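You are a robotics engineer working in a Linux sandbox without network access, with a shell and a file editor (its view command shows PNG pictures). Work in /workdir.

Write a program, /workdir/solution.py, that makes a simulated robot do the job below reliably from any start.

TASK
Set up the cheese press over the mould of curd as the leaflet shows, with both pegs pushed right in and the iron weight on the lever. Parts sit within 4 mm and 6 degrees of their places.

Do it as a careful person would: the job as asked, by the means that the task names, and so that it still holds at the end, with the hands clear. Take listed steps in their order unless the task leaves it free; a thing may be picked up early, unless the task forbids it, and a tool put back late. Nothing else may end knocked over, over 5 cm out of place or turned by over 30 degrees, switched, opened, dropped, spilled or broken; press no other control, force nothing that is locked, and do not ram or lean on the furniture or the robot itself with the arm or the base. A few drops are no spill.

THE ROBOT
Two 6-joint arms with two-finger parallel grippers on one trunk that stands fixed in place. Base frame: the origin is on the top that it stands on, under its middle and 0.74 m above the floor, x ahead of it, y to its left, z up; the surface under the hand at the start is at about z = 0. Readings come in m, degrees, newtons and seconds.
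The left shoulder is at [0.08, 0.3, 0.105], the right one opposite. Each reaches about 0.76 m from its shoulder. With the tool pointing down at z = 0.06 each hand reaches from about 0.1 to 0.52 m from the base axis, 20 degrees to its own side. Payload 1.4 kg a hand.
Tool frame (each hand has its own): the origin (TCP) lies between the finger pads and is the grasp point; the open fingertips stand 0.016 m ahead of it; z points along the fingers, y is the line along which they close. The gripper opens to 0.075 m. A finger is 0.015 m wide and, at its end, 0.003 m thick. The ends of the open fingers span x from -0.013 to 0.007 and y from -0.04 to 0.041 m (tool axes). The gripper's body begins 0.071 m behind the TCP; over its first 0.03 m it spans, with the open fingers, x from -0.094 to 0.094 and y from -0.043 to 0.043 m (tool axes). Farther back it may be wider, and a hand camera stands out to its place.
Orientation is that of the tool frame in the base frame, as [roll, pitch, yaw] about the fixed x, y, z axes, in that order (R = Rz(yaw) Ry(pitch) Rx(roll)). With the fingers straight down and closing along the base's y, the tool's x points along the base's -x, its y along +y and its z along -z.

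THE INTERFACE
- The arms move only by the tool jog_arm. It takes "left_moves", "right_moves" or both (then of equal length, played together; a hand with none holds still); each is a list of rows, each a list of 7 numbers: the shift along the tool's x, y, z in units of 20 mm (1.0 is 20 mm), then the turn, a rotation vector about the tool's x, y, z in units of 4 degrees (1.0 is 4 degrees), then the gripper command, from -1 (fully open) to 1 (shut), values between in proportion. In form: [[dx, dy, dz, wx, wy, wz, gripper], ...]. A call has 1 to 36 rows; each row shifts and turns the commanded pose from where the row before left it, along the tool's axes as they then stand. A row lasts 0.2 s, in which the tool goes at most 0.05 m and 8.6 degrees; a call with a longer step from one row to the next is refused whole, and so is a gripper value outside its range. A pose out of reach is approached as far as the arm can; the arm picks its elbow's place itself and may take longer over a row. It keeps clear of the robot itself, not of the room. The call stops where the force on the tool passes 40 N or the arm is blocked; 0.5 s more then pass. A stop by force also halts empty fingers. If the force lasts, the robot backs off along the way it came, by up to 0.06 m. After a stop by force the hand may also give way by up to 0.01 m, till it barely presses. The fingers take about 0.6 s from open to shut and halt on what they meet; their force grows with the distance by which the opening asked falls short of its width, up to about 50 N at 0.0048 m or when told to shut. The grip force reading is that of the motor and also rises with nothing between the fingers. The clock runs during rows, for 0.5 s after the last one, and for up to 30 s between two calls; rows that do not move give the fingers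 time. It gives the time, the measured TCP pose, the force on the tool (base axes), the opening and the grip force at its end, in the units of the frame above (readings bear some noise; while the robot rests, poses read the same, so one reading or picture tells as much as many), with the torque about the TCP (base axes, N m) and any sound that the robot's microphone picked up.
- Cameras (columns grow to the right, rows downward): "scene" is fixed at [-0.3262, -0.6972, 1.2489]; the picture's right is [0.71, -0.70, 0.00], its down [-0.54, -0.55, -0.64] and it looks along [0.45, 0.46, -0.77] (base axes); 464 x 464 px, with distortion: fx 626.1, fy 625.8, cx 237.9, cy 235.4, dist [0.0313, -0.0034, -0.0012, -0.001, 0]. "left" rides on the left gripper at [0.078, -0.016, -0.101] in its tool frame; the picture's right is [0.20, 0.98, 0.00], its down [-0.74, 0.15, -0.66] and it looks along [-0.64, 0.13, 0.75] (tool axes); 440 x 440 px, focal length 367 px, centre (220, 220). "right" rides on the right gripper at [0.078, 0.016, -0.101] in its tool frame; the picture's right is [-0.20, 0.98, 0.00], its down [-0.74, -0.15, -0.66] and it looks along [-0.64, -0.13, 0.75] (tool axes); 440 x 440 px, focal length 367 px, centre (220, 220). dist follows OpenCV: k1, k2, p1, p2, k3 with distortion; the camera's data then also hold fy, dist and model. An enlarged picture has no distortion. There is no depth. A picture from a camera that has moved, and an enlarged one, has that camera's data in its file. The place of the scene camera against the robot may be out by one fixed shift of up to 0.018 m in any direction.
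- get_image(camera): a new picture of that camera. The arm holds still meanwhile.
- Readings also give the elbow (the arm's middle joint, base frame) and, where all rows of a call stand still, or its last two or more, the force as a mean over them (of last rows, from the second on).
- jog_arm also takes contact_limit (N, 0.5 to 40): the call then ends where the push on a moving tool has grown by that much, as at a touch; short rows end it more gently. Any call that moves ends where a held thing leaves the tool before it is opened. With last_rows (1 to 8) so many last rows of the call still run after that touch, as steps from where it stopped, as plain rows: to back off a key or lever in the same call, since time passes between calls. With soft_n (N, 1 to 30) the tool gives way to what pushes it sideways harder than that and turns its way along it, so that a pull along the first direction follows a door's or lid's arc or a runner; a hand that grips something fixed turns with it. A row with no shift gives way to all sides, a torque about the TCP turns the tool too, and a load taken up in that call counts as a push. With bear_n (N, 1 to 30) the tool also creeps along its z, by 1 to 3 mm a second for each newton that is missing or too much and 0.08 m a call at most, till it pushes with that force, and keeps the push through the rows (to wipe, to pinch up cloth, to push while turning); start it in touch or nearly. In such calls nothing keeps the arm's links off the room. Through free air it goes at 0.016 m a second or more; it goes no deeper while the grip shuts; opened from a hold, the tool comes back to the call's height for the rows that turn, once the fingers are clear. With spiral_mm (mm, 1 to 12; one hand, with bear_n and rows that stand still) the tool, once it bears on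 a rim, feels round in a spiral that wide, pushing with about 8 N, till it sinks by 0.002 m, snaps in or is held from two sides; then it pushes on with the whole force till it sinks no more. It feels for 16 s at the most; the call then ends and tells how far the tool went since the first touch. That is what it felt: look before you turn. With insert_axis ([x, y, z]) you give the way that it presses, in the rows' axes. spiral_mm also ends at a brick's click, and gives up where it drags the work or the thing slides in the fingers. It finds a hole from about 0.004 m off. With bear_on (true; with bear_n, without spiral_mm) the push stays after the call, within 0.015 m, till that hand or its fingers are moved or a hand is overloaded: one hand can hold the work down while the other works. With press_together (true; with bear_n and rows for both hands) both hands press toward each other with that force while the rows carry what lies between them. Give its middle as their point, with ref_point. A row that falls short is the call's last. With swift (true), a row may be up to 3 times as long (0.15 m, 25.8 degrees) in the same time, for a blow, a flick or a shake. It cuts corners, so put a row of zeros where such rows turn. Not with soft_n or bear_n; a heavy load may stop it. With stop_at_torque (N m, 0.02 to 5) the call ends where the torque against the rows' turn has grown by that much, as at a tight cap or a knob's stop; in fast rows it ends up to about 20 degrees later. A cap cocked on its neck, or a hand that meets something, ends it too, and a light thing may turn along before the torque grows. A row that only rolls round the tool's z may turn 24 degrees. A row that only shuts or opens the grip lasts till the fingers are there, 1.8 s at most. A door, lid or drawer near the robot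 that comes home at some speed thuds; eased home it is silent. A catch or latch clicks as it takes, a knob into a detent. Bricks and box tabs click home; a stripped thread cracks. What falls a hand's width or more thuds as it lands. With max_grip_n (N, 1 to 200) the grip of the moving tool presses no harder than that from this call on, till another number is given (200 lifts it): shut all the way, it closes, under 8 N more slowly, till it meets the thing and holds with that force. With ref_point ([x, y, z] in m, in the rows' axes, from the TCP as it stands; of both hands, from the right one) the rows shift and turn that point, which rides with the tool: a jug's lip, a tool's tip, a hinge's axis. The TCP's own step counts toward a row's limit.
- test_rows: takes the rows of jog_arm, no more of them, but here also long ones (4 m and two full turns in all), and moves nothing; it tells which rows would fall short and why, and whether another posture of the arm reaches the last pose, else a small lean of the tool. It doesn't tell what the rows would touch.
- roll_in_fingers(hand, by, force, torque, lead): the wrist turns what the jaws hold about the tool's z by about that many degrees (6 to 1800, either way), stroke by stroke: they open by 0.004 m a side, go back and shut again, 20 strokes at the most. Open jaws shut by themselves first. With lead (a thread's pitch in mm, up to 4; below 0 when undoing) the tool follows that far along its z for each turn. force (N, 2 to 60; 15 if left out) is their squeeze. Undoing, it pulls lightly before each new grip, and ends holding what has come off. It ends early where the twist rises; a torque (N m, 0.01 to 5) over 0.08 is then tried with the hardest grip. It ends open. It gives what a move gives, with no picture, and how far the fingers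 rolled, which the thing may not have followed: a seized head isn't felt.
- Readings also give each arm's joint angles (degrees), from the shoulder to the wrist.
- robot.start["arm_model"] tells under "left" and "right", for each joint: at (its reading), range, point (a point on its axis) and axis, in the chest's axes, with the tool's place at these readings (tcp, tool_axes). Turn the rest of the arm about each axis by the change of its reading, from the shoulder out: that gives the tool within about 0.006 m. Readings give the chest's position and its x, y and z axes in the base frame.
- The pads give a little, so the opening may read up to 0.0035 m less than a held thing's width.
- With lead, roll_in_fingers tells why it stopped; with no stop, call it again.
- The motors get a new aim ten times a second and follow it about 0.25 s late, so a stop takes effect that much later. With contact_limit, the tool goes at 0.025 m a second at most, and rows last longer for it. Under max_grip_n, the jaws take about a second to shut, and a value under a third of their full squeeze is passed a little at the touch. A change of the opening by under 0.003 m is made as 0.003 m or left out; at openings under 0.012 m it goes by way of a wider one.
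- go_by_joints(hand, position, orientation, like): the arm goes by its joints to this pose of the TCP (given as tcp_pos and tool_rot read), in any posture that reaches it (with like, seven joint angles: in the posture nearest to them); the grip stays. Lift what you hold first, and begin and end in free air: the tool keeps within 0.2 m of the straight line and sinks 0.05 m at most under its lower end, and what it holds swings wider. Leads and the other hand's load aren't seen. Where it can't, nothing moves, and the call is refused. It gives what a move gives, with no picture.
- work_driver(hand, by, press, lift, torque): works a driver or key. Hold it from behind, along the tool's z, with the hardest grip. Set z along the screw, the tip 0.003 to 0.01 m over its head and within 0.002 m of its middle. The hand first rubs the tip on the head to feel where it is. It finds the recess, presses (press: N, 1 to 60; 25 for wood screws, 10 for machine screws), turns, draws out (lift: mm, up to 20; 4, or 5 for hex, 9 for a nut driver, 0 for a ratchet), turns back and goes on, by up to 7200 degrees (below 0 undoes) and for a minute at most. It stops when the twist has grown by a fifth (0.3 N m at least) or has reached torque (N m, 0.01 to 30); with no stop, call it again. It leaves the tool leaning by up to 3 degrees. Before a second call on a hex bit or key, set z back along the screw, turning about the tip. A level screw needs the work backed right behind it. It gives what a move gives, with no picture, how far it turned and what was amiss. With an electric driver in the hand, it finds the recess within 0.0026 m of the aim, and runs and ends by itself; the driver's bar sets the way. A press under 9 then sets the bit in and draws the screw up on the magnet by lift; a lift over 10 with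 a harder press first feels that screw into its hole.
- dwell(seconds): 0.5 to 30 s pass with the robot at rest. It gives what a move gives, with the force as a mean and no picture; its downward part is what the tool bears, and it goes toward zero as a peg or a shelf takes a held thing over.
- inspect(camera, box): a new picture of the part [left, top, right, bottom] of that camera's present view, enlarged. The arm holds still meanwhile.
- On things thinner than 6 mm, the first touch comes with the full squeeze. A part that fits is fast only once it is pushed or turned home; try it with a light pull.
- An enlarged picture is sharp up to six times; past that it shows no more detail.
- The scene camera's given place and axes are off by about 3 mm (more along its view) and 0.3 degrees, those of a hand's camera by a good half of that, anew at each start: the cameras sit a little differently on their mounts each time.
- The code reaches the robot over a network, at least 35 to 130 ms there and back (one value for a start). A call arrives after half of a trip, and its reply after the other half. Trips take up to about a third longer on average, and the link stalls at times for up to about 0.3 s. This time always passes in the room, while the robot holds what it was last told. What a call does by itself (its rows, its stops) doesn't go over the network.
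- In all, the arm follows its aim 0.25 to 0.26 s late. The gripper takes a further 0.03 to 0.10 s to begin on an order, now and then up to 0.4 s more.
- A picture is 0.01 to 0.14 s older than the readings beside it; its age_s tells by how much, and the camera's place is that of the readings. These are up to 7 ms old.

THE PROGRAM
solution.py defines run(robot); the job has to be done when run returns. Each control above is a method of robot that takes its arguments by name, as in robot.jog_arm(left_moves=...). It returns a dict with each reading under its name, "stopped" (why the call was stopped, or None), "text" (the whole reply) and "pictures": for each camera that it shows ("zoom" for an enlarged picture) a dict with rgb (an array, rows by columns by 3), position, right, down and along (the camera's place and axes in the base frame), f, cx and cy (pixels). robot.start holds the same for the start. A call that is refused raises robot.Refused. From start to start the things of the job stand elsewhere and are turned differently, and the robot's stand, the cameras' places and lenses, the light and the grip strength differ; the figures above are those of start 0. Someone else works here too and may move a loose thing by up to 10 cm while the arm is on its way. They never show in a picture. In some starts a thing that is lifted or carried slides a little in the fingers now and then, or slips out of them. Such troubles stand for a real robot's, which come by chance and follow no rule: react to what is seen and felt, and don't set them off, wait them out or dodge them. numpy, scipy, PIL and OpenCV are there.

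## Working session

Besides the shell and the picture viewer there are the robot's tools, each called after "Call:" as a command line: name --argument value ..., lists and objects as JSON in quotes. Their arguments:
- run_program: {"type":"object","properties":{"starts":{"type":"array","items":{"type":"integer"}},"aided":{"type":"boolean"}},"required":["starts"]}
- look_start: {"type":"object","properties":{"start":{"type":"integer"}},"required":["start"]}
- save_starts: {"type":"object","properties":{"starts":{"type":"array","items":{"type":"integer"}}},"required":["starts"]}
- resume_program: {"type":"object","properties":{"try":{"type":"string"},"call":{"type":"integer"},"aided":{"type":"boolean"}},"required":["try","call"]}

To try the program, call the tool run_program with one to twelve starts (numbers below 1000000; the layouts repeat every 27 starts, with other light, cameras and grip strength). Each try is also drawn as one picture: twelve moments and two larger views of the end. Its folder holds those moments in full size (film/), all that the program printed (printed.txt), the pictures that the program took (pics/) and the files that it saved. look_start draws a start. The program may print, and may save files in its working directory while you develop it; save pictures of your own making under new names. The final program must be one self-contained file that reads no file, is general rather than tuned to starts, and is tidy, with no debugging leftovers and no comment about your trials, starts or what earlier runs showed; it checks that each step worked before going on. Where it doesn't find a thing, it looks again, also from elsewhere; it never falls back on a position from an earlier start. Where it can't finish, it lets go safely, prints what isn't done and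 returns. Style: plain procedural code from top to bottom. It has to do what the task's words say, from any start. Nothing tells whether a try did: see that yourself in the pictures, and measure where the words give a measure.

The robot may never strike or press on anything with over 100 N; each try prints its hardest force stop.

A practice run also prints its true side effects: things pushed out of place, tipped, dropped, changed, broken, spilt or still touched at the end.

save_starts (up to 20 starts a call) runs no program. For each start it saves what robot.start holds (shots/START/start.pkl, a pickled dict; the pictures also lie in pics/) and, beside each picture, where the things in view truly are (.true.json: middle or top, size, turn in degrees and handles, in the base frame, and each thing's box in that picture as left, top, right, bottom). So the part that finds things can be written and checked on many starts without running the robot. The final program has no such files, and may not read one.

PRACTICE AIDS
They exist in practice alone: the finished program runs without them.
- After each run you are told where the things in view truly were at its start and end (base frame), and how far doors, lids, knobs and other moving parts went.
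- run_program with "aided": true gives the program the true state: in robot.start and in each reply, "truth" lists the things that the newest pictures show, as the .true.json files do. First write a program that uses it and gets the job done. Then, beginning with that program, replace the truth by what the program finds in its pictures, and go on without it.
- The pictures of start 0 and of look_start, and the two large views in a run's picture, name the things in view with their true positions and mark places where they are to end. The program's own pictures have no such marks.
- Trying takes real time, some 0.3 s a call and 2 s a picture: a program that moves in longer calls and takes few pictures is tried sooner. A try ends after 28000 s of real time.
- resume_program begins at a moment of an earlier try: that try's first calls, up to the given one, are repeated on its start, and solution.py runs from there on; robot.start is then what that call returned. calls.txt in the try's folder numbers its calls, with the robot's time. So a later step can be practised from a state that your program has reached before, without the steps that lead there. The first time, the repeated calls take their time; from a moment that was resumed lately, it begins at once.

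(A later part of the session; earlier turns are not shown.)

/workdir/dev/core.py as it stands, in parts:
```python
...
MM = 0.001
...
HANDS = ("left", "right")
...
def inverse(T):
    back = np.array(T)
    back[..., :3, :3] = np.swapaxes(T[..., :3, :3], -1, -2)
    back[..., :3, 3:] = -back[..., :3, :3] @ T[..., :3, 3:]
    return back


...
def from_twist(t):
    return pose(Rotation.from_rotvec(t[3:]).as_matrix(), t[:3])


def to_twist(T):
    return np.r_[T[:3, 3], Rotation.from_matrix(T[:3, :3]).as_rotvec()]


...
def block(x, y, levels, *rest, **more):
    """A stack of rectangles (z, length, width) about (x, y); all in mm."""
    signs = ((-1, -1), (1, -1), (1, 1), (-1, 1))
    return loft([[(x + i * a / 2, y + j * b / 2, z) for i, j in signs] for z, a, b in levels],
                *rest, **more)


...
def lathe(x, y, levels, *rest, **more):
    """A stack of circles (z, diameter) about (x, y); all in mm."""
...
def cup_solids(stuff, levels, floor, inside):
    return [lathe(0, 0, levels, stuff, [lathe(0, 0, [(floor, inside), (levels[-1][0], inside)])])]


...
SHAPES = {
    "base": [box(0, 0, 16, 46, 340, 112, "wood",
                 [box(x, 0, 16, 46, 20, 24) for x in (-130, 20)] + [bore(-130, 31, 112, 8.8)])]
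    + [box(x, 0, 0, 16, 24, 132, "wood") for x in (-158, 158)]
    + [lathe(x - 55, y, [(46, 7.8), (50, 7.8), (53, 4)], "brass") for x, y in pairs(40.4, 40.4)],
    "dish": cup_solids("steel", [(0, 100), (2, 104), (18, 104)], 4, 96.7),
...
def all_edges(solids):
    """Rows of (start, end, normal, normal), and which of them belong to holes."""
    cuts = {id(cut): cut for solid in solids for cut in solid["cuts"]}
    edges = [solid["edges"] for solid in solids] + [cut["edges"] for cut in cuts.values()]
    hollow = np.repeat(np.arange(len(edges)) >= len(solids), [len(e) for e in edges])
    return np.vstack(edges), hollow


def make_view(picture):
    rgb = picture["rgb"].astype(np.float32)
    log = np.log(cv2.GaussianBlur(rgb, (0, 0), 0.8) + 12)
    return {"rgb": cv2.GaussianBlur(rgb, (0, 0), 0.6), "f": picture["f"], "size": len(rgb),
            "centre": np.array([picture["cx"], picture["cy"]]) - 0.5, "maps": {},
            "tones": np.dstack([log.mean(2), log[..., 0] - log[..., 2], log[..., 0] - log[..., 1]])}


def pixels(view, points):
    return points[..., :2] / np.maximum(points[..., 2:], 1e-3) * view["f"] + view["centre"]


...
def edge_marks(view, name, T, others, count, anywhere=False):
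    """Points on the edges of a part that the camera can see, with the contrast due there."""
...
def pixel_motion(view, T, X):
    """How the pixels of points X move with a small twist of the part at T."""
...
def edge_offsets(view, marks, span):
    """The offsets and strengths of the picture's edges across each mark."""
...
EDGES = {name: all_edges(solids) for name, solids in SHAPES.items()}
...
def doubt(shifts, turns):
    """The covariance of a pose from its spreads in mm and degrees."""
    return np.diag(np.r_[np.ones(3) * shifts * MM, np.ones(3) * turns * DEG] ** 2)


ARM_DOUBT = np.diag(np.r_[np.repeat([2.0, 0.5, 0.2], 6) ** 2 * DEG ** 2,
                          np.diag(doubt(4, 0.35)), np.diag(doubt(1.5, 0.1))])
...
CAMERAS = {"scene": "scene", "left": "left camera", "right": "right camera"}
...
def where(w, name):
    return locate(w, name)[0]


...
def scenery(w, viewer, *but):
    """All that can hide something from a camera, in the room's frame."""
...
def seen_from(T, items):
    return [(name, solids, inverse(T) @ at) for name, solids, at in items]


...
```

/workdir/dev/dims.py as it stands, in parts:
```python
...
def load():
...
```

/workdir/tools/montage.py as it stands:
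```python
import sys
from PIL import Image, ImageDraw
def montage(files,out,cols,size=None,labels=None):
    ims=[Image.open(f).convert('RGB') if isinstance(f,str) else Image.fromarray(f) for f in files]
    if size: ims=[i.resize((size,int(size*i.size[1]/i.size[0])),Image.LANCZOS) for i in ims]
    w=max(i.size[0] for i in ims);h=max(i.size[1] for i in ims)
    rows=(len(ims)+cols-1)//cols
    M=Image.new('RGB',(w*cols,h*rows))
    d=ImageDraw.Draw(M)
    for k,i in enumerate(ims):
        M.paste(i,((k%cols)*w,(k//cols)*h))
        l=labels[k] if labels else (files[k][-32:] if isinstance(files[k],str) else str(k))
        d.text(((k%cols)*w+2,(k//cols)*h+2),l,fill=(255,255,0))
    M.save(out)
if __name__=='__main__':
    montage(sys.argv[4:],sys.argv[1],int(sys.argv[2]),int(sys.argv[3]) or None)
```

View /workdir/v/a.png

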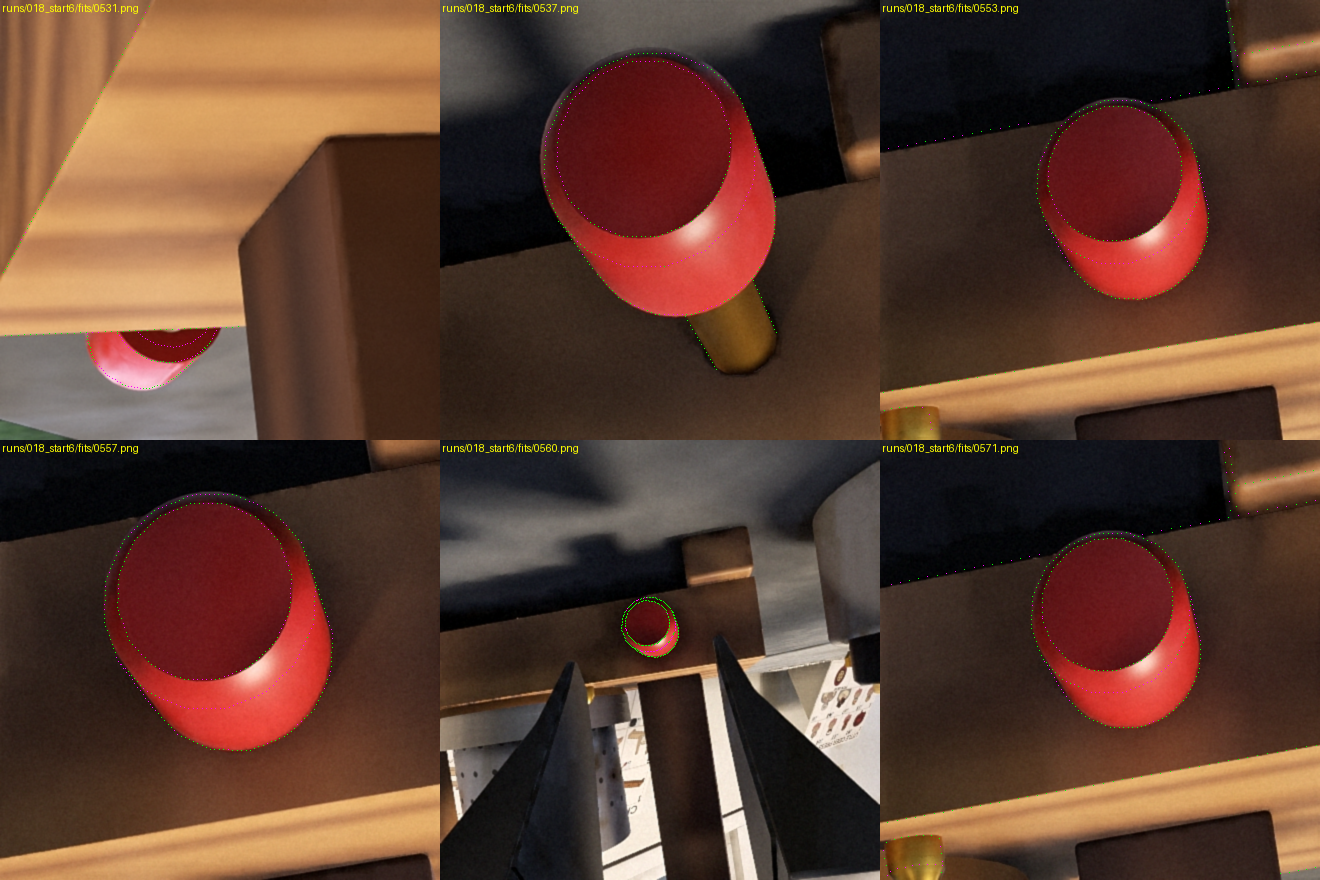

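```bash
cd /workdir; ls -la dev tools | awk '{print $5,$9}' | tr '\n' ';'; echo; python3 - <<'E'
import json,glob,collections
S=collections.defaultdict(set)
for f in glob.glob('shots/*/pics/*.true.json'):
    d=json.load(open(f))
    d=d if isinstance(d,list) else d.get('things',d)
    for t in d: S[t['name']].add(tuple(t['size']))
for k,v in S.items(): print(k,v)
print(d[0])
E
cat dev/truth.py
```

```text
 ; ;4096 .;4096 ..;4096 __pycache__;2100620 armcal.pkl;97615 core.py;1806 d.pkl;2284 d2.pkl;1535 devlib.py;5454 dims.py;2619 kin.py;1190 layouts.py;3065 mock.py;4704 shapes_param.py;3489 survey_solution.py;1278 truth.py; ; ; ;4096 .;4096 ..;605 build.py;799 montage.py;
cheese press base {(0.34, 0.132, 0.053)}
whey dish {(0.104, 0.104, 0.018)}
cheese mould {(0.083, 0.083, 0.072)}
round follower {(0.073, 0.073, 0.038)}
drilled post {(0.03, 0.036, 0.238)}
plain post {(0.03, 0.036, 0.238)}
guide rail {(0.204, 0.048, 0.016)}
square ram {(0.018, 0.018, 0.086)}
press lever {(0.313, 0.035, 0.063)}
iron weight {(0.05, 0.05, 0.033)}
short peg {(0.018, 0.018, 0.062)}
leaflet {(0.42, 0.193, 0.265)}
long peg {(0.018, 0.018, 0.104)}
comb frame {(0.02, 0.152, 0.092)}
{'name': 'cheese press base', 'centre': [0.365, 0.253, 0.027], 'size': [0.34, 0.132, 0.053], 'yaw': -84.0, 'tilt': 0, 'foot_top_z': [0.0, 0.053], 'box': [0, 0, 440, 192]}
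from core import *
NAMES={'cheese press base':'base','whey dish':'dish','cheese mould':'mould','round follower':'follower','drilled post':'drilled post','plain post':'plain post','guide rail':'rail','square ram':'ram','press lever':'lever','iron weight':'weight','long peg':'long peg','short peg':'short peg','leaflet':'leaflet'}
def bbox(n):
    C=np.vstack([s['corners'] for s in SHAPES[n]]);return (C.min(0)+C.max(0))/2
def true_poses(things,fixtures=True):
    P={}
    for t in things:
        n=NAMES.get(t['name'])
        if not n: continue
        R=spin(2,t['yaw']*DEG)
        if 'peg' in n: R=R@spin(0,-t['tilt']*DEG)
        elif t['tilt']>45: R=R@spin(1,t['tilt']*DEG)
        P[n]=shift(*t['centre'])@R@shift(*-bbox(n))
        if t['foot_top_z'][0]==0 and t['tilt']==0: P[n][2,3]=0
    if fixtures:
        c=None
        for t in things:
            if t['name']=='square ram': c=np.array(t['centre'])
        if c is None:
            for t in things:
                if t['name']=='short peg': c=np.array(t['centre'])+[.147,-.09,0]
        if c is not None:
            Z=spin(2,-np.pi/2)
            P['rack']=shift(c[0],c[1]+0.07,0)@Z
            P['peg block']=shift(c[0]-.111,c[1]+.12,0)@Z
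            P['cradle']=shift(c[0]+.03,c[1]+.4,0)@Z
    return P
```

```bash
cd /workdir; cat dev/dims.py; cat dev/shapes_param.py | head -70; ls runs/018_start6 | head -20; ls runs/018_start6/pics | sed -n 1,8p; du -sh runs
```

```text
import sys;sys.path.insert(0,'/workdir/dev');sys.path.insert(0,'/workdir/tools')
import core
from truth import *
import devlib as dl,pickle,glob,time,os
from montage import montage
np.set_printoptions(precision=2,suppress=True,linewidth=160)
def cam_pose(p): return pose(Rotation.from_matrix(np.stack([p['right'],p['down'],p['along']],1)).as_matrix(),p['position'])
def robot_scenery(r,own=None,C=None,mounts=None):
    S=[('trunk',TRUNK,np.eye(4)),('table',TABLE,np.eye(4))]
    for h in HANDS:
        F=links(h,dl.read_q(r,h));T=F[-1] if h!=own else C@inverse(mounts[h])
        S+=[('robot',LINK_SOLIDS[k],F[k]) for k in LINK_SOLIDS if h!=own]
        S.append(('robot',HAND_SOLIDS+finger_solids(r[h+'_grip_width'])+(STALK if h!=own else []),T))
    return S
def scenery(P,name,C,r,own=None,mounts=None):
    return [(n,s,inverse(C)@T) for n,s,T in robot_scenery(r,own,C,mounts)+[(n,core.SHAPES[n],T) for n,T in P.items() if n!=name]]
def draw(p,name,T,others,fit=None,k=2):
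    v=make_view(p);im=cv2.resize((255*(p['rgb']/255.)**0.75).astype(np.uint8),None,fx=k,fy=k,interpolation=cv2.INTER_CUBIC)
    m=edge_marks(v,name,T,others,600)
    if len(m['X']):
        o,s=edge_offsets(v,m,3);good=(s/(1+(o/.8)**2)**2).max(1)
        for u,g in zip(pixels(v,m['X']),good):
            cv2.circle(im,tuple(int(x) for x in (u+.5)*k),1,(0,255,0) if g>.4 else (255,0,255),-1)
    return im
def set_dims(d):
    core.SHAPES.update(make_shapes(d));core.EDGES.update({n:all_edges(s) for n,s in core.SHAPES.items()})
def load():
    items=[]
    for f in sorted(glob.glob('/workdir/runs/006_start*/zooms.pkl')):
        T,out=pickle.load(open(f,'rb'));s=f.split('start')[1].split('/')[0];r=pickle.load(open(f'/workdir/shots/{s}/start.pkl','rb'))
        P=true_poses(list(T.values()))
        for n,p in out:
            n=NAMES[n]
            for m in {'short peg':['peg block','short peg','long peg'],'ram':['rack','ram'],'lever':['lever','cradle']}.get(n,[n]):
                items.append(dict(name=m,p=p,P=P,r=r,own=None,tag='s'+s,M=None))
    for s in (22,):
        st,out=pickle.load(open(f'/workdir/runs/008_start{s}/survey.pkl','rb'));P=true_poses(st['truth']);M={h:dl.mount(st,h) for h in HANDS}
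        if 'short peg' not in P: P['short peg']=shift(-0.0,-0.06,0)@P['long peg']
        for i,(n,h,r,q,p,z) in enumerate(out):
            for m in {'peg block':['peg block','short peg','long peg'],'lever':['lever','cradle']}.get(n,[n]):
                items.append(dict(name=m,p=z or p,full=p,P=P,r=r,own=h,tag=f'h{i}',M=M))
    return items
def prior(it):
    C=cam_pose(it['p']);T=it['P'][it['name']]
    A=adjoint(inverse(T)@C@(inverse(it['M'][it['own']]) if it['own'] else np.eye(4)))
    S=A@np.diag(np.r_[[.006]*3,[2.5*DEG]*3]**2 if it['own'] else np.r_[[.01]*3,[.3*DEG]*3]**2)@A.T+np.diag(np.r_[[.002]*3,[.5*DEG]*3]**2)
    return inverse(C)@T,S
def others_for(it,T):
    C=it['P'][it['name']]@inverse(T)
    return scenery(it['P'],it['name'],C,it['r'],it['own'],it['M'])
def fit_dims(d,groups,keys,items,sched=(2.5,2.5,1.8,1.2,1.2,.8,.5,.4,.3,.3),minq=.25):
    rng=np.random.default_rng(0);its=[]
    for it in items:
        if it['name'] not in groups: continue
        it['v']=make_view(it['p']);T,S=prior(it)
        if it['own']:
            f=fit_part(make_view(it['full']),it['name'],T,S,others_for(it,T),rng)
            if f is None: continue
            T=f['pose'];S=np.linalg.inv(np.linalg.inv(S)+f['rows'].T@f['rows']/30)
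        f=fit_part(it['v'],it['name'],T,S,others_for(it,T),rng)
        if f is None or f['quality']<minq or f['count']<25: continue
        it['T']=f['pose'];its.append(it)
    d=dict(d);d0=dict(d)
    for wmm in sched:
        set_dims(d);E0={n:core.EDGES[n][0] for n in groups};dE={n:[] for n in groups}
        for k in keys:
            s=make_shapes({**d,k:d[k]+.05})
            for n in groups: dE[n].append((all_edges(s[n])[0]-E0[n])[:,:2]/.05)
        H=np.eye(len(keys))/25;g=np.array([d0[k]-d[k] for k in keys])/25;back=[]
        for it in its:
            n=it['name'];v=it['v'];T=it['T'];m=edge_marks(v,n,T,others_for(it,T),700)
            if len(m['X'])<20: continue
            ppm=v['f']/m['X'][:,2]*MM;w=np.maximum(wmm*ppm,.7)[:,None]
            o,s=edge_offsets(v,m,int(min(20,2*w.max()+2)));match=s/(1+(o/w)**2)**2;r=o[np.arange(len(o)),match.argmax(1)];W=match.max(1);it['q']=W.mean()
            W=W/(.5**2+(.2*ppm)**2)/8
            A=np.einsum('nik,nk->ni',pixel_motion(v,T,m['X']),m['normal'])
            De=np.array(dE[n])[:,m['index']];dx=De[:,:,0]+m['share'][None,:,None]*(De[:,:,1]-De[:,:,0])
            B=np.einsum('knj,nj->nk',dx,A[:,:3])
            T0,S=prior(it);Si=np.linalg.inv(S);e=to_twist(inverse(T)@T0)
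            Haa=A.T*W@A+Si;Hab=A.T*W@B;ga=A.T*W@r+Si@e;K=np.linalg.solve(Haa,np.c_[Hab,ga])
            H+=B.T*W@B-Hab.T@K[:,:-1];g+=B.T*W@r-Hab.T@K[:,-1];back.append((it,K))
        x=np.linalg.solve(H,g)*1.3
        for k,v_ in zip(keys,x): d[k]+=v_
        for it,K in back: it['T']=it['T']@from_twist(K[:,-1]-K[:,:-1]@x)
    set_dims(d);sd=np.sqrt(np.diag(np.linalg.inv(H)))
    print(groups,len(its),'q',np.round(np.median([i['q'] for i in its]),2),' '.join(f'{k}={d[k]:.2f}({s:.2f})' for k,s in zip(keys,sd)))
    return d,its
def show(its,n=6,cols=3,size=620):
    its=[its[i] for i in np.unique(np.linspace(0,len(its)-1,n).astype(int))]
    return [(draw(it['p'],it['name'],it['T'],others_for(it,it['T'])),f"{it['tag']} {it['q']:.2f}") for it in its]
#DEV{
D = {'hc':1.5,'hc2':2.0,'kw1':25,'bL': 340.0, 'bW': 112, 'bz0': 16.0, 'bz1': 46.0, 'fx': 158, 'fL': 24, 'fW': 132, 'm1': -130.0, 'm2': 20, 'mL': 20.0, 'mW': 24, 'sx': 40.4, 'sy': 40.4, 'sc': -55, 'sd': 8, 'sh': 53.0, 'hz': 31.0, 'hd': 8.8, 'tL': 19.8, 'tW': 23.7, 'tz': 29.7, 'tc': 2.5, 'pL': 29.3, 'pW': 35.5, 'pz': 148.4, 'nL': 23.7, 'nW': 29.8, 'sz1': 205.3, 'sz2': 199.0, 'slot': 12.9, 'cz': 234.2, 'ptop': 238.0, 'cL': 19.0, 'cW': 3.6, 'cy': 10.7, 'uz': 223.2, 'lz': 14.3, 'rL': 204.0, 'rW': 48.0, 'rH': 15.5, 'rx': 75.1, 'rhL': 25.1, 'rhW': 31.0, 'rm': 18.9, 'aW': 18.0, 'aH': 86.0, 'ac': 4.0, 'at': 13.0, 'lx0': -157.0, 'lx1': 156.7, 'lW': 12.1, 'lz0': 11.3, 'lz1': 33.0, 'lugL': 11.9, 'lugz': -3.0, 'lhx': -132.2, 'lhz': 22.5, 'px': 139.0, 'pd': 36.2, 'pz1': 36.1, 'spd': 7.8, 'spz': 58.9, 'sptop': 63.1, 'ftL': 10.0, 'ftx': 145.0, 'ftz': 0.0, 'hL': 24.0, 'hD': 18.0, 'shD': 8.0, 'L1': 80.0, 'L2': 38.0, 'tip': 8.0, 'tipD': 2.0, 'dD': 104.0, 'dH': 17, 'dI': 96.7, 'dz': 2.0, 'oD': 83.0, 'oH': 71.8, 'oI': 75.5, 'oz': 47.9, 'fD':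 73.0, 'fH': 10.8, 'kD': 29.4, 'kH': 38, 'wD': 50.0, 'wH': 33.1, 'wI': 13.0, 'kL': 183.0, 'kW': 49.8, 'kZ': 34.1, 'kx': 66.7, 'kh': 20.1, 'kx1': 2.0, 'kx2': -66.5, 'kh1': 22.6, 'gL': 99.4, 'gW': 89.5, 'gZ': 44.3, 'gx': 30.0, 'cL2': 241.7, 'cW2': 36.5, 'cZ': 3.2, 'cx': 110.7, 'cbL': 20.2, 'cbZ': 26.0, 'cby': 12.7, 'cbW': 10.9, 'eW': 420.0, 'eH': 265.0, 'eD': 193.0}
#DEV}
def make_shapes(d):
    d = type("D", (), d)
    def post(stuff, slot_z, drilled):
        low = [bore(0, d.lz, d.tW, d.hd)] if drilled else []
        high = [bore(0, d.uz, d.nW, d.hd)] if drilled else []
        tw = (d.nW - d.slot) / 2
        def tine(s):
            y0, y1 = sorted((s * d.slot / 2, s * d.nW / 2))
            t0, t1 = s * d.cy - d.cW / 2, s * d.cy + d.cW / 2
            ring = lambda z, L, a, b: [(-L / 2, a, z), (L / 2, a, z), (L / 2, b, z), (-L / 2, b, z)]
            return loft([ring(slot_z, d.nL, y0, y1), ring(d.cz, d.nL, y0, y1), ring(d.ptop, d.cL, t0, t1)], stuff, high)
        return [block(0, 0, [(0, d.tL - 2 * d.tc, d.tW - 2 * d.tc), (d.tc*1.5, d.tL, d.tW), (d.tz, d.tL, d.tW)], stuff, low),
                box(0, 0, d.tz, d.pz, d.pL, d.pW, stuff), box(0, 0, d.pz, slot_z, d.nL, d.nW, stuff), tine(1), tine(-1)]
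    def peg(stuff, length):
        return [lathe(0, 0, [(-d.hL, d.hD-2*d.hc), (-d.hL+d.hc2, d.hD), (-d.hc2, d.hD), (0, d.hD-2*d.hc)], stuff),
                lathe(0, 0, [(0, d.shD), (length - d.tip, d.shD), (length, d.tipD)], "brass")]
    return {
        "base": [box(0, 0, d.bz0, d.bz1, d.bL, d.bW, "wood",
                     [box(d.m1, 0, d.bz0, d.bz1, d.mL, d.mW), box(d.m2, 0, d.bz0, d.bz1, d.mL, d.mW), bore(d.m1, d.hz, d.bW, d.hd)])]
                + [box(s * d.fx, 0, 0, d.bz0, d.fL, d.fW, "wood") for s in (-1, 1)]
                + [lathe(d.sc + i * d.sx, j * d.sy, [(d.bz1, d.sd), (d.sh - 3, d.sd), (d.sh, d.sd / 2)], "brass") for i in (-1, 1) for j in (-1, 1)],
        "drilled post": post("dark", d.sz1, True),
        "plain post": post("wood", d.sz2, False),
        "rail": [box(0, 0, 0, d.rH, d.rL, d.rW, "wood", [box(s * d.rx, 0, 0, d.rH, d.rhL, d.rhW) for s in (-1, 1)] + [box(0, 0, 0, d.rH, d.rm, d.rm)])],
        "ram": [block(0, 0, [(0, d.at, d.at), (d.ac, d.aW, d.aW), (d.aH, d.aW, d.aW)], "pale")],
        "lever": [box((d.lx0 + d.lx1) / 2, 0, d.lz0, d.lz1, d.lx1 - d.lx0, d.lW, "wood", [bore(d.lhx, d.lhz, d.lW, d.hd)]),
                  box(d.lx0 + d.lugL / 2, 0, d.lugz+2, d.lz0, d.lugL, d.lW, "wood"),
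                  lathe(d.px, 0, [(d.lz1, d.pd), (d.pz1, d.pd)], "brass"),
                  lathe(d.px, 0, [(d.pz1, d.spd), (d.spz, d.spd), (d.sptop, 2)], "brass")],
        "long peg": peg("red", d.L1), "short peg": peg("blue", d.L2),
        "dish": [lathe(0, 0, [(0, d.dD), (d.dH, d.dD)], "steel", [lathe(0, 0, [(d.dz, d.dI), (d.dH, d.dI)])])],
        "mould": [lathe(0, 0, [(0, d.oD), (d.oH, d.oD)], "white", [lathe(0, 0, [(d.oz, d.oI), (d.oH, d.oI)])])],
        "follower": [lathe(0, 0, [(0, d.fD), (d.fH, d.fD)], "pale"), lathe(0, 0, [(d.fH, d.kD), (d.kH, d.kD)], "pale")],
        "weight": [lathe(0, 0, [(0, d.wD), (d.wH, d.wD)], "iron", [lathe(0, 0, [(0, d.wI), (d.wH, d.wI)])])],
        "rack": [box(0, 0, 0, d.kZ, d.kL, d.kW, "pale", [box(d.kx, 0, 4, d.kZ, d.kh, d.kh), box(d.kx1, 0, 4, d.kZ, d.kh1, d.kw1), box(d.kx2, 0, 4, d.kZ, d.kh1, d.kw1)])],
        "peg block": [box(0, 0, 0, d.gZ, d.gL, d.gW, "pale")],
        "cradle": [box(0, 0, 0, d.cZ, d.cL2, d.cW2, "pale")] + [box(s * d.cx, j * d.cby, d.cZ, d.cbZ, d.cbL, d.cbW, "pale") for s in (-1, 1) for j in (-1, 1)],
        "leaflet": [block(0, 0, [(0, d.eW, d.eD), (d.eH, d.eW, 2)], "paper")],
    }


SHAPES = make_shapes(D)
calls.txt
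film
film.png
fits
fits.pkl
log.txt
pics
printed.txt
solution.py
000_left.json
000_left.png
000_right.json
000_right.png
000_scene.json
000_scene.png
007_zoom.json
007_zoom.png
1.3G	runs
```

```bash
cd /workdir; cat > dev/refit.py <<'E'
import sys;sys.path.insert(0,'/workdir/dev');sys.path.insert(0,'/workdir/tools')
import core
from core import *
import pickle,glob,os
from montage import montage
def records(pattern,names):
    out=[]
    for f in sorted(glob.glob(pattern+'/fits.pkl')):
        fh=open(f,'rb')
        while True:
            try: r=pickle.load(fh)
            except Exception: break
            if r['name'] in names: r['dir']=os.path.dirname(f);out.append(r)
    return out
def world_of(r):
    w=dict(r['w']);sizes={hand + " arm": len(ARM_DOUBT) for hand in HANDS}
    sizes.update({name: 6 for name in (*HANDS, *CAMERAS.values(), *SHAPES)})
    ends=np.cumsum(list(sizes.values()))
    w['block']={name: slice(end - n, end) for (name, n), end in zip(sizes.items(), ends)};w['cov']=np.zeros((ends[-1],)*2)
    return w
def view_of(r):
    rgb=cv2.imread('%s/pics/%03d_zoom.png'%(r['dir'],r['call']))[...,::-1]
    return make_view({'rgb':rgb,'f':r['f'],'cx':r['centre'][0]+.5,'cy':r['centre'][1]+.5})
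def others_of(r):
    w=world_of(r);return seen_from(where(w,CAMERAS[r['camera']]),scenery(w,r['camera'],r['name']))
def set_shapes(S):
    core.SHAPES.update(S);core.EDGES.update({n:all_edges(s) for n,s in S.items()})
def draw(r,k=1.5):
    v=r['v'];im=cv2.resize((255*(np.clip(v['rgb'],0,255)/255.)**0.7).astype(np.uint8),None,fx=k,fy=k,interpolation=cv2.INTER_CUBIC)
    m=edge_marks(v,r['name'],r['T'],r['o'],300)
    if len(m['X']):
        o,s=edge_offsets(v,m,3);good=(s/(1+(o/1.2)**2)**2).max(1)
        for u,g in zip(pixels(v,m['X']),good):
            cv2.circle(im,tuple(int(x) for x in (u+.5)*k),1,(0,255,0) if g>.4 else (255,0,255),-1)
    return im
def pick(rs,n,lo=3,hi=14,minq=0.4):
    rs=[r for r in rs if lo<r['f']/r['pose'][2,3]*MM<hi and r['quality']>minq]
    rs=[rs[i] for i in np.random.default_rng(0).permutation(len(rs))[:n]]
    for r in rs: r['v']=view_of(r);r['o']=others_of(r);r['T']=r['pose']
    return rs
def refit(make,d,keys,its,sched=(1,1,.7,.5,.4,.3,.3,.25)):
    d=dict(d);d0=dict(d);mk=lambda d:make(type('D',(),d))
    for wmm in sched:
        S=mk(d);set_shapes(S);E0={n:core.EDGES[n][0] for n in S};dE={n:[] for n in S}
        for k in keys:
            s=mk({**d,k:d[k]+.05})
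            for n in S: dE[n].append((all_edges(s[n])[0]-E0[n])[:,:2]/.05)
        H=np.eye(len(keys))/9;g=np.array([d0[k]-d[k] for k in keys])/9;back=[]
        for it in its:
            n=it['name'];v=it['v'];T=it['T'];m=edge_marks(v,n,T,it['o'],400)
            it['q']=0
            if len(m['X'])<20: continue
            ppm=v['f']/m['X'][:,2]*MM;w=np.maximum(wmm*ppm,.8)[:,None]
            o,s=edge_offsets(v,m,int(min(20,2*w.max()+2)));match=s/(1+(o/w)**2)**2;r=o[np.arange(len(o)),match.argmax(1)];W=match.max(1);it['q']=W.mean()
            W=W/(.5**2+(.15*ppm)**2)/8
            A=np.einsum('nik,nk->ni',pixel_motion(v,T,m['X']),m['normal'])
            De=np.array(dE[n])[:,m['index']];dx=De[:,:,0]+m['share'][None,:,None]*(De[:,:,1]-De[:,:,0])
            B=np.einsum('knj,nj->nk',dx,A[:,:3])
            Si=np.linalg.inv(it['spread']*4+doubt(3,1));e=to_twist(inverse(T)@it['pose'])
            Haa=A.T*W@A+Si;Hab=A.T*W@B;ga=A.T*W@r+Si@e;K=np.linalg.solve(Haa,np.c_[Hab,ga])
            H+=B.T*W@B-Hab.T@K[:,:-1];g+=B.T*W@r-Hab.T@K[:,-1];back.append((it,K))
        x=np.linalg.solve(H,g)*1.3
        for k,v_ in zip(keys,x): d[k]+=v_
        for it,K in back: it['T']=it['T']@from_twist(K[:,-1]-K[:,:-1]@x)
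    set_shapes(mk(d));sd=np.sqrt(np.diag(np.linalg.inv(H)))
    print(list(S),len(its),'q',np.round(np.median([i['q'] for i in its]),2),' '.join(f'{k}={d[k]:.2f}({s:.2f})' for k,s in zip(keys,sd)),flush=True)
    return d
E
cat > /tmp/d1.py <<'E'
import sys;sys.path.insert(0,'/workdir/dev')
from refit import *
R=records('/workdir/runs/01[58]_*',['long peg','short peg','follower','mould','dish','weight','lever','ram'])
ims=[]
def go(names,make,d,keys,n=45,lo=3,hi=14,minq=.35):
    its=pick([r for r in R if r['name'] in names],n,lo,hi,minq)
    refit(make,d,keys,its);its.sort(key=lambda r:-len(edge_marks(r['v'],r['name'],r['T'],r['o'],3000)['X']))
    ims.extend(draw(r,1) for r in its[:6:3])
def peg(d,stuff,L): return [lathe(0,0,[(-d.hL,d.a),(-d.hL+d.ca,d.D),(-d.cb,d.D),(0,d.b)],stuff),lathe(0,0,[(0,d.s),(L-d.hL-d.tip,d.s),(L-d.hL,d.t)],'brass')]
go(['long peg','short peg'],lambda d:{'long peg':peg(d,'red',104),'short peg':peg(d,'blue',62)},dict(hL=23,a=14.4,ca=3,D=18,cb=3,b=14.4,s=8,tip=8,t=2),'hL a ca cb b s tip t D'.split(),70)
go(['follower'],lambda d:{'follower':[lathe(0,0,[(0,d.a),(d.c,73),(d.h,73)],'pale'),lathe(0,0,[(d.h,d.k),(d.H,d.k)],'pale')]},dict(a=67,c=4,h=15,k=29.4,H=38),'a c h k H'.split(),lo=2)
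go(['mould'],lambda d:{'mould':cup_solids('white',[(0,83),(d.H,83)],d.f,d.i)},dict(H=72,f=48,i=75.5),'H f i'.split(),lo=2)
go(['weight'],lambda d:{'weight':cup_solids('iron',[(0,50),(d.H,50)],0,d.i)},dict(H=33,i=13),'H i'.split(),lo=2)
go(['ram'],lambda d:{'ram':[block(0,0,[(0,d.a,d.a),(d.c,d.W,d.W),(86-d.c2,d.W,d.W),(86,d.b,d.b)],'pale')]},dict(a=14,b=14,c=3.5,c2=3.5,W=18),'a b c c2 W'.split(),lo=2)
montage(ims,'/workdir/v/a.png',4,400)
E
export OMP_NUM_THREADS=1 OPENBLAS_NUM_THREADS=1; time python3 /tmp/d1.py
```

```text
[ WARN:0@6.494] global loadsave.cpp:275 findDecoder imread_('/workdir/runs/018_start6/pics/593_zoom.png'): can't open/read file: check file path/integrity
Traceback (most recent call last):
  File "/tmp/d1.py", line 10, in <module>
    go(['long peg','short peg'],lambda d:{'long peg':peg(d,'red',104),'short peg':peg(d,'blue',62)},dict(hL=23,a=14.4,ca=3,D=18,cb=3,b=14.4,s=8,tip=8,t=2),'hL a ca cb b s tip t D'.split(),70)
    ~~^^^^^^^^^^^^^^^^^^^^^^^^^^^^^^^^^^^^^^^^^^^^^^^^^^^^^^^^^^^^^^^^^^^^^^^^^^^^^^^^^^^^^^^^^^^^^^^^^^^^^^^^^^^^^^^^^^^^^^^^^^^^^^^^^^^^^^^^^^^^^^^^^^^^^^^^^^^^^^^^^^^^^^^^^^^^^^^^^^^^^^^^^
  File "/tmp/d1.py", line 6, in go
    its=pick([r for r in R if r['name'] in names],n,lo,hi,minq)
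  File "/workdir/dev/refit.py", line 39, in pick
    for r in rs: r['v']=view_of(r);r['o']=others_of(r);r['T']=r['pose']
                        ~~~~~~~^^^
  File "/workdir/dev/refit.py", line 22, in view_of
    rgb=cv2.imread('%s/pics/%03d_zoom.png'%(r['dir'],r['call']))[...,::-1]
        ~~~~~~~~~~~~~~~~~~~~~~~~~~~~~~~~~~~~~~~~~~~~~~~~~~~~~~~~^^^^^^^^^^
TypeError: 'NoneType' object is not subscriptable

real	0m6.957s
user	0m6.371s
sys	0m0.327s
```

View /workdir/v/a.png

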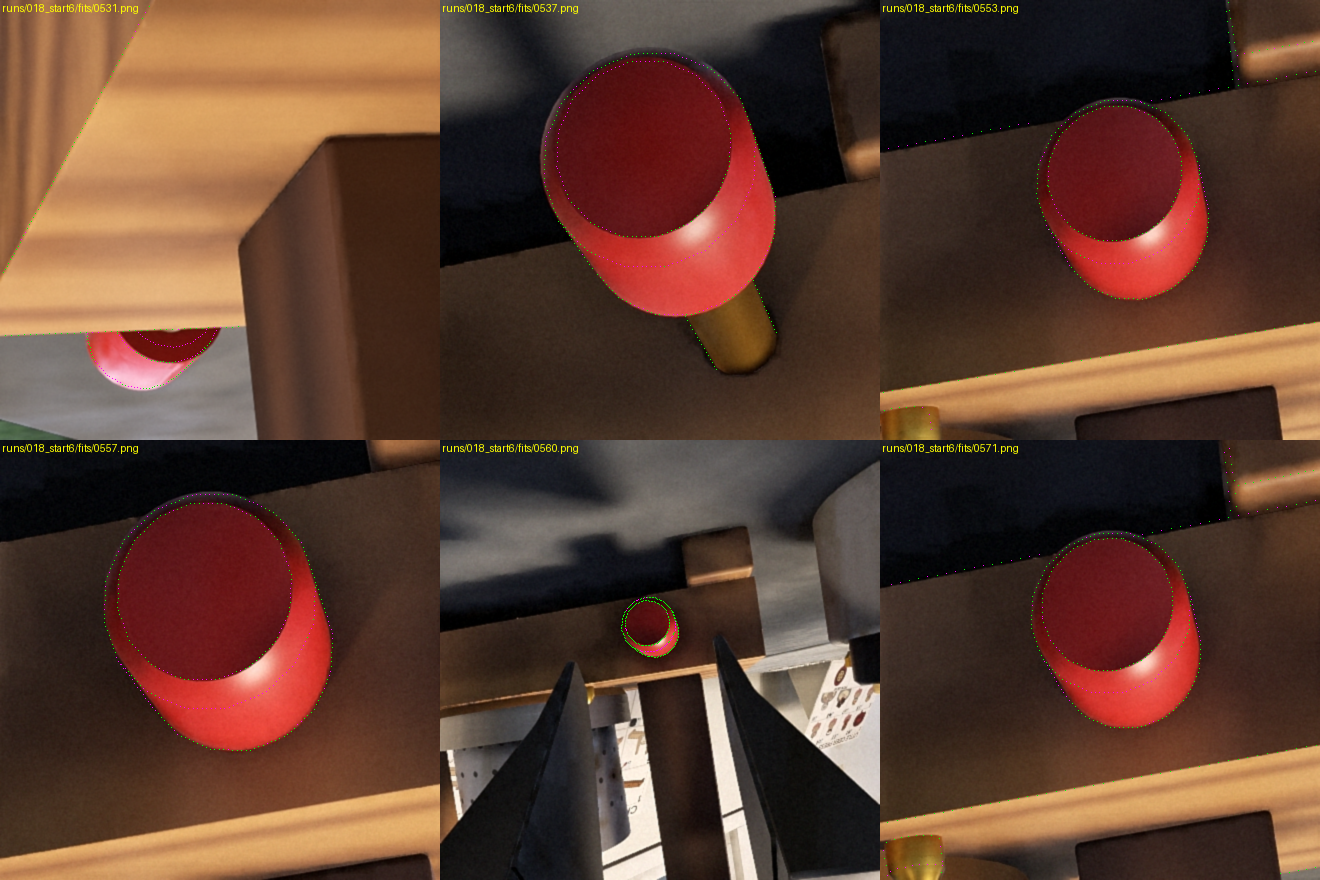

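```bash
cd /workdir; ls runs/018_start6/pics/*zoom.png | wc -l; ls runs/018_start6/fits | wc -l; ls runs/018_start6/pics/*zoom.png | xargs -n1 basename | sed -n '1,12p;250,262p' | tr '\n' ' '; echo;  ls runs/018_start6/fits | sed -n '1,12p' | tr '\n' ' '; echo; sed -n '1,10p;590,594p' runs/018_start6/calls.txt | cut -c1-100; cat runs/018_start6/pics/007_zoom.json | head -c 400
```

```text
214
206
007_zoom.png 008_zoom.png 009_zoom.png 010_zoom.png 011_zoom.png 012_zoom.png 013_zoom.png 014_zoom.png 015_zoom.png 016_zoom.png 017_zoom.png 018_zoom.png 
0005.png 0006.png 0007.png 0008.png 0009.png 0010.png 0011.png 0012.png 0013.png 0014.png 0015.png 0016.png 
1 6.5 s test_rows
2 10.7 s jog_arm
3 10.9 s test_rows
4 15.1 s jog_arm
5 15.2 s inspect
6 15.5 s inspect
7 15.8 s inspect
8 16.1 s inspect
9 16.3 s inspect
10 16.6 s inspect
590 847.0 s test_rows
591 848.1 s jog_arm
592 848.2 s inspect
593 848.7 s inspect
594 850.8 s jog_arm
{"position": [-0.1975, -0.631, 0.9526], "right": [0.6825, -0.7309, 0.0], "down": [-0.6041, -0.5642, -0.5628], "along": [0.4113, 0.3841, -0.8266], "f": 1202.1, "cx": 305.0, "cy": 227.8, "age_s": 0.113}
```

```bash
cd /workdir; python3 - <<'E'
s=open('dev/refit.py').read()
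s=s.replace("""    rgb=cv2.imread('%s/pics/%03d_zoom.png'%(r['dir'],r['call']))[...,::-1]
""","""    rgb=cv2.imread(picture_file(r['dir'],r['call']))[...,::-1]
""").replace("def view_of(r):","""import functools
@functools.lru_cache(None)
def zoom_files(d):
    calls=[int(l.split()[0]) for l in open(d+'/calls.txt') if 'inspect' in l]
    return dict(zip(calls,sorted(glob.glob(d+'/pics/*_zoom.png'),key=lambda f:int(os.path.basename(f).split('_')[0]))))
def picture_file(d,call): return zoom_files(d)[call]
def view_of(r):""")
open('dev/refit.py','w').write(s)
E
export OMP_NUM_THREADS=1 OPENBLAS_NUM_THREADS=1; time python3 /tmp/d1.py
```

```text
['long peg', 'short peg'] 70 q 0.7 hL=23.39(0.09) a=14.72(0.04) ca=2.67(0.05) cb=1.63(0.07) b=14.86(0.08) s=7.91(0.02) tip=7.01(0.14) t=2.90(0.10) D=17.88(0.04)
['follower'] 45 q 0.59 a=68.59(0.12) c=2.90(0.06) h=13.85(0.05) k=29.52(0.03) H=36.52(0.06)
['mould'] 45 q 0.58 H=72.22(0.09) f=47.12(0.08) i=77.38(0.04)
['weight'] 45 q 0.88 H=33.09(0.03) i=13.15(0.05)
['ram'] 45 q 0.69 a=13.96(0.10) b=14.08(0.12) c=3.08(0.04) c2=3.02(0.05) W=18.20(0.04)
real	0m48.994s
user	0m47.017s
sys	0m1.812s
```

View /workdir/v/a.png

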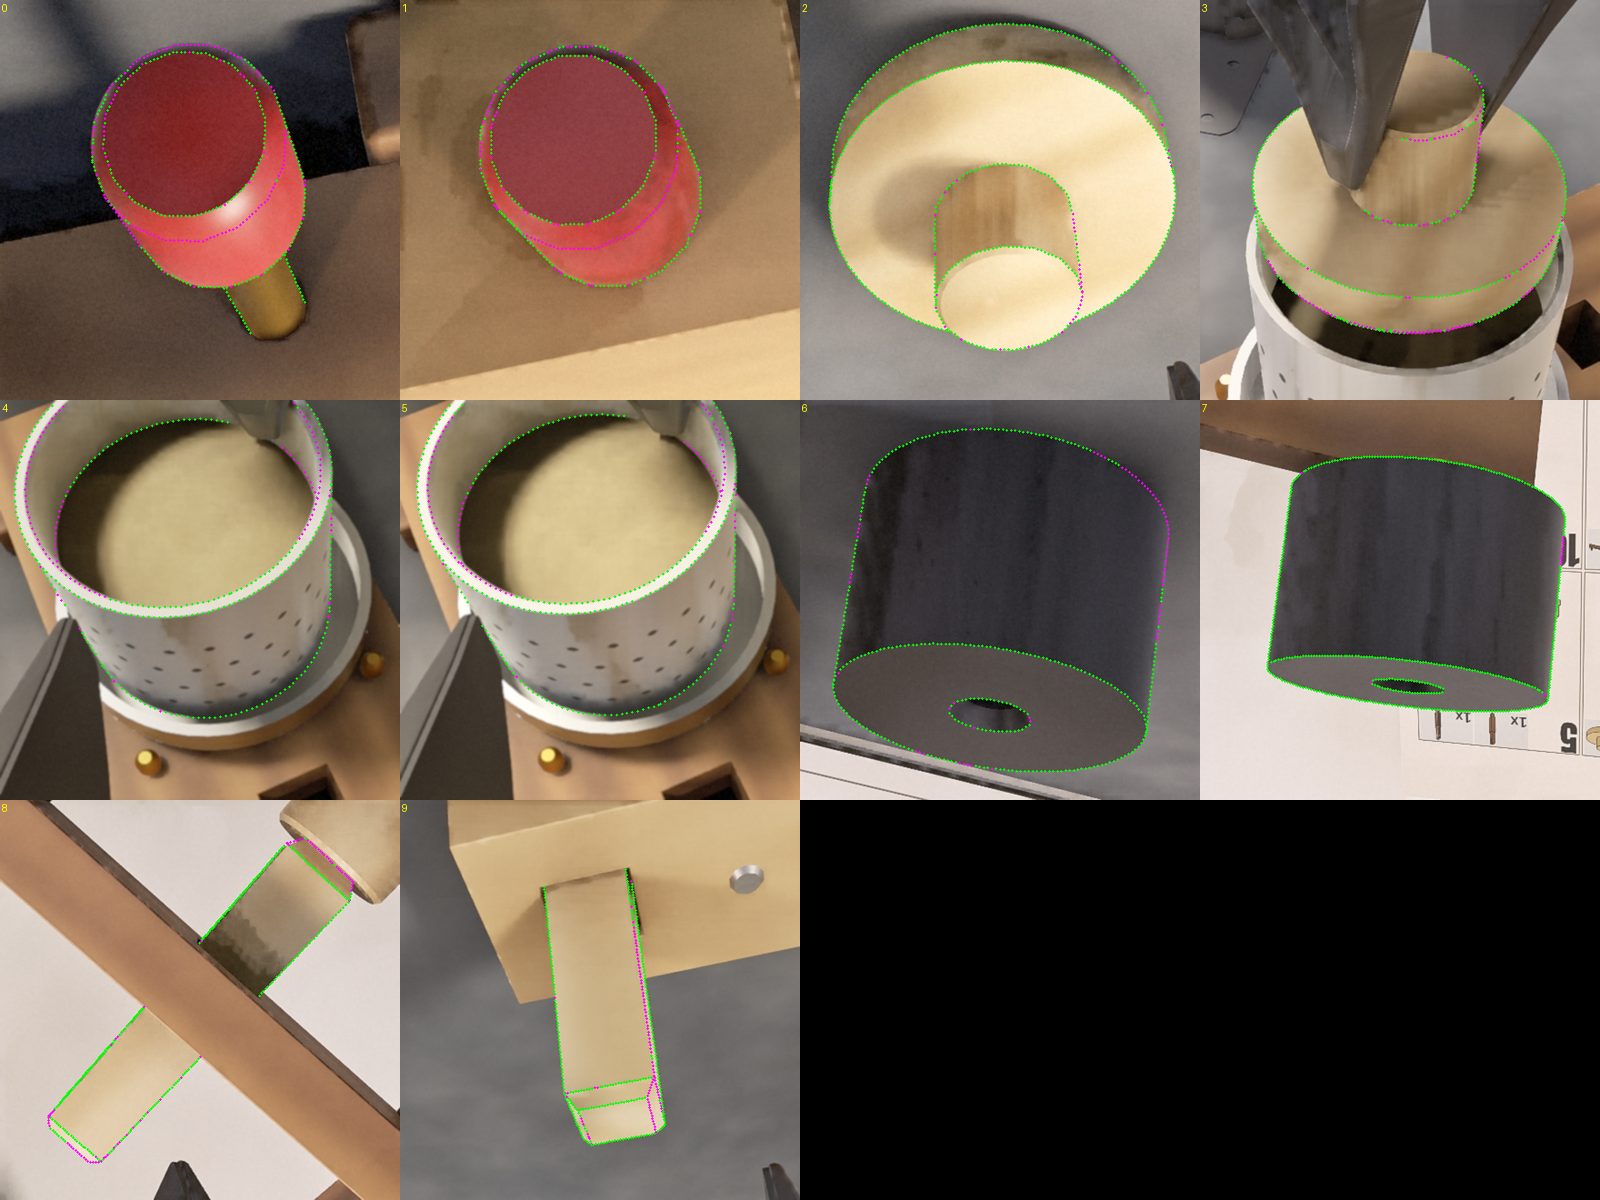

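```bash
cd /workdir; for s in 3 4 6 21 7; do echo == $s; awk '/TRUTH base/{exit} {print}' runs/018_start$s/log.txt | grep -v " fit \|path\|arrived\|watch\|SEEK\|drilled" | cut -c1-130; done; grep -h -A12 "TAKE \(dish\|mould\)" runs/018_*/log.txt >/dev/null; for n in dish mould; do awk -v n="TAKE $n" '$0~n{f=1} f&&/closed/{printf "%s ",$4; f=0}' runs/01[58]_*/log.txt; echo; done
```

```text
== 3
  40.0   126 SITE [263.7  42. ] -54 52.48 [26.   4.1  3.4  4.   3.9  3.1  2.2  1.9  1.9  1.9]
  40.0   126 SITE [252.9 -31.5] 176 33.11 [4.7 4.1 2.  3.9 3.7 3.1 1.9 1.9 1.9 1.9]
  40.0   126 SITE [236. 111.] -164 33.95 [4.7 4.1 2.7 3.9 3.9 3.1 1.9 1.9 1.9 1.9]
  40.0   126 TAKE base right [ 23.6 -34.   49.4] [-0.1  0.1 -1. ] 0
  79.8   126 at grasp [-0.   0.5 -3.1  0.3  0.1  0. ]
  86.3   126 closed 53.6 59.2
  92.3   126 TAKE base right [ 24.2 -34.   48.7] [-0.2  0.3 -0.9] 0
 102.1   127 at grasp [-0.7 -1.  -2.3  0.4 -0.1 -0. ]
 108.7   127 closed 52.8 59.2
 114.7   127 TAKE base left [ 16.4 -34.   49.4] [ 0.1 -0.1 -1. ] 0
 133.7   128 at grasp [ 0.6 -0.1 -9.9  0.  -0.8  0.1]
 134.7   128 STOPPED stopped in row 1 (left hand): the force on the tool passed its limit at 47 N (the readings are from after the
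 134.7   128 closed 31.5 0.0
 140.5   128 TAKE base left [ 16.4 -34.   49.4] [ 0.1 -0.1 -1. ] 0
 147.2   129 at grasp [-0.4 -0.2  0.8  0.1 -0.1 -0. ]
 149.1   129 closed 43.7 58.8
 152.4   129 lift [ 0.7 -1.2  1.   0.3  0.5 -0.5] [0.7 0.3 4.4] 43.7
 154.9   129 lift [ 0.3 -0.2 -1.3  0.3  0.3 -0.2] [1.  0.7 6.1] 43.7
 154.9   129 SET DOWN base left [266.4 115.7   0. ]
== 4
  40.0    78 SITE [ 325.5 -106.5] -92 46.06 [20.   3.7  3.4  3.9  5.3  2.   2.   1.9  1.9  1.9]
  40.0    78 SITE [268.9  37.5] -76 38.63 [8.9 3.7 3.4 3.9 5.4 1.9 2.  1.9 1.9 1.9]
  40.0    78 SITE [224.1  25.2] 145 41.8 [8.4 3.7 3.4 4.3 5.2 3.4 3.4 1.9 1.9 1.9]
  40.0    78 TAKE base left [ 15.8 -34.   48.7] [-0.  -0.3 -0.9] 0
  88.1    79 at grasp [  0.2  -1.6 -13.9  -0.8   0.7  -0.6]
  90.3    79 closed 0.0 41.5
  96.2    79 TAKE base right [23. 34. 50.] [ 0. -0. -1.] 0
 108.7    80 TAKE base right [23.6 34.  49.4] [ 0.   0.2 -1. ] 0
 121.1    81 at grasp [ 1.2  3.  -9.   0.3  0.5  0.3]
 122.2    81 STOPPED stopped in row 1 (right hand): the force on the tool passed its limit at 49 N (the readings are from after th
 122.2    81 closed 36.3 0.2
== 6
  42.0   138 SITE [ 221.6 -138.6] -97 59.77 [26.   4.1  3.5  4.3  7.9  3.6  3.4  3.2  1.9  1.9]
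  42.0   138 SITE [ 223.8 -101. ] -40 31.37 [6.  3.8 2.1 4.1 2.3 2.  1.9 1.9 1.9 1.9]
  42.0   138 SITE [ 233.6 -118.5] -48 32.37 [6.5 3.9 2.1 4.4 2.4 2.  1.9 1.9 1.9 1.9]
  42.0   138 TAKE base left [ 15.8 -34.   48.7] [-0.  -0.3 -0.9] 0
  91.0   138 at grasp [-0.8  0.7 -9.7 -1.1 -0.1 -0.4]
  93.0   138 closed 43.5 59.6
  98.1   138 lift [ 1.2 -0.8  2.2  0.3  0.2  0. ] [0.2 0.6 2.2] 43.5
 100.8   139 lift [-0.3  0.5  1.4 -0.2  0.2 -0. ] [0.1 1.4 4.4] 43.5
 100.8   139 SET DOWN base left [ 223.8 -101.     0. ]
== 21
  50.9   121 SITE [316.1 -70.9] 87 43.19 [15.6  3.7  2.   3.8  7.   1.9  3.3  1.9  1.9  2.1]
  50.9   121 SITE [247.1  68. ] 45 32.59 [6.3 2.5 2.1 4.1 3.8 2.  2.3 2.  1.9 1.9]
  50.9   121 SITE [269.1   6.2] 55 34.74 [7.3 2.5 2.  4.1 3.9 1.9 3.7 1.9 1.9 1.9]
  50.9   121 TAKE base left [23.6 34.  49.4] [-0.  -0.2 -1. ] 0
  98.8   122 at grasp [ 0.2 -0.5  0.7 -0.1  0.1  0.1]
 105.5   122 closed 46.4 50.5
 108.7   122 lift [ 0.4 -0.5  0.8  0.2  0.2 -0. ] [-0.1  0.2  2.7] 43.7
 113.0   122 lift [ 0.3  0.3  0.7 -0.   0.1 -0. ] [-0.3  0.1  5.4] 43.7
 113.0   122 SET DOWN base left [247.1  68.    0. ]
== 7
  64.5    77 SITE [ 244.3 -109.5] -6 55.63 [26.1  4.1  3.4  3.8  7.   1.9  3.4  2.   1.9  1.9]
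  64.5    77 SITE [356.7 -82.1] -93 40.26 [5.3 4.1 3.4 3.7 5.2 1.9 2.1 1.9 1.9 1.9]
  64.5    77 SITE [413.1 415.2] -75 44.53 [5.7 4.1 2.  4.  5.4 1.9 3.4 3.4 1.9 1.9]
  64.5    77 TAKE base left [ 15.4 -34.   48. ] [ 0.5 -0.1 -0.9] 2
 120.9    78 at grasp [-1.7 -1.3 -0.4  0.3 -0.5 -0.2]
 123.0    78 closed 43.5 56.2
 127.3    78 lift [ 1.  -1.   0.  -0.1  0.2  0.1] [-0.4  0.   3.6] 43.5
 130.0    78 lift [ 1.1  0.6  1.4 -0.3  0.3  0.2] [-0.7  0.7  5.8] 43.5
 130.0    78 SET DOWN base left [356.7 -82.1   0. ]
 130.0   122 SET DOWN base left [413.1 415.2   0. ]
 130.0   165 SET DOWN base left [414.2 448.4   0. ]
 130.0   216 SET DOWN base left [373.6 469.1   0. ]
 130.0   274 SET DOWN base left [477.  438.5   0. ]
 130.0   329 SET DOWN base left [486.6 444.    0. ]
 130.0   383 SET DOWN base left [376.9 480.7   0. ]
 130.0   438 SET DOWN base left [451.3 459.1   0. ]
4.4 0.0 3.0 4.1 4.4 4.7 0.0 3.8 5.2 4.3 
4.4 4.4 4.6 4.4 4.3 4.6 4.4 4.1 
```

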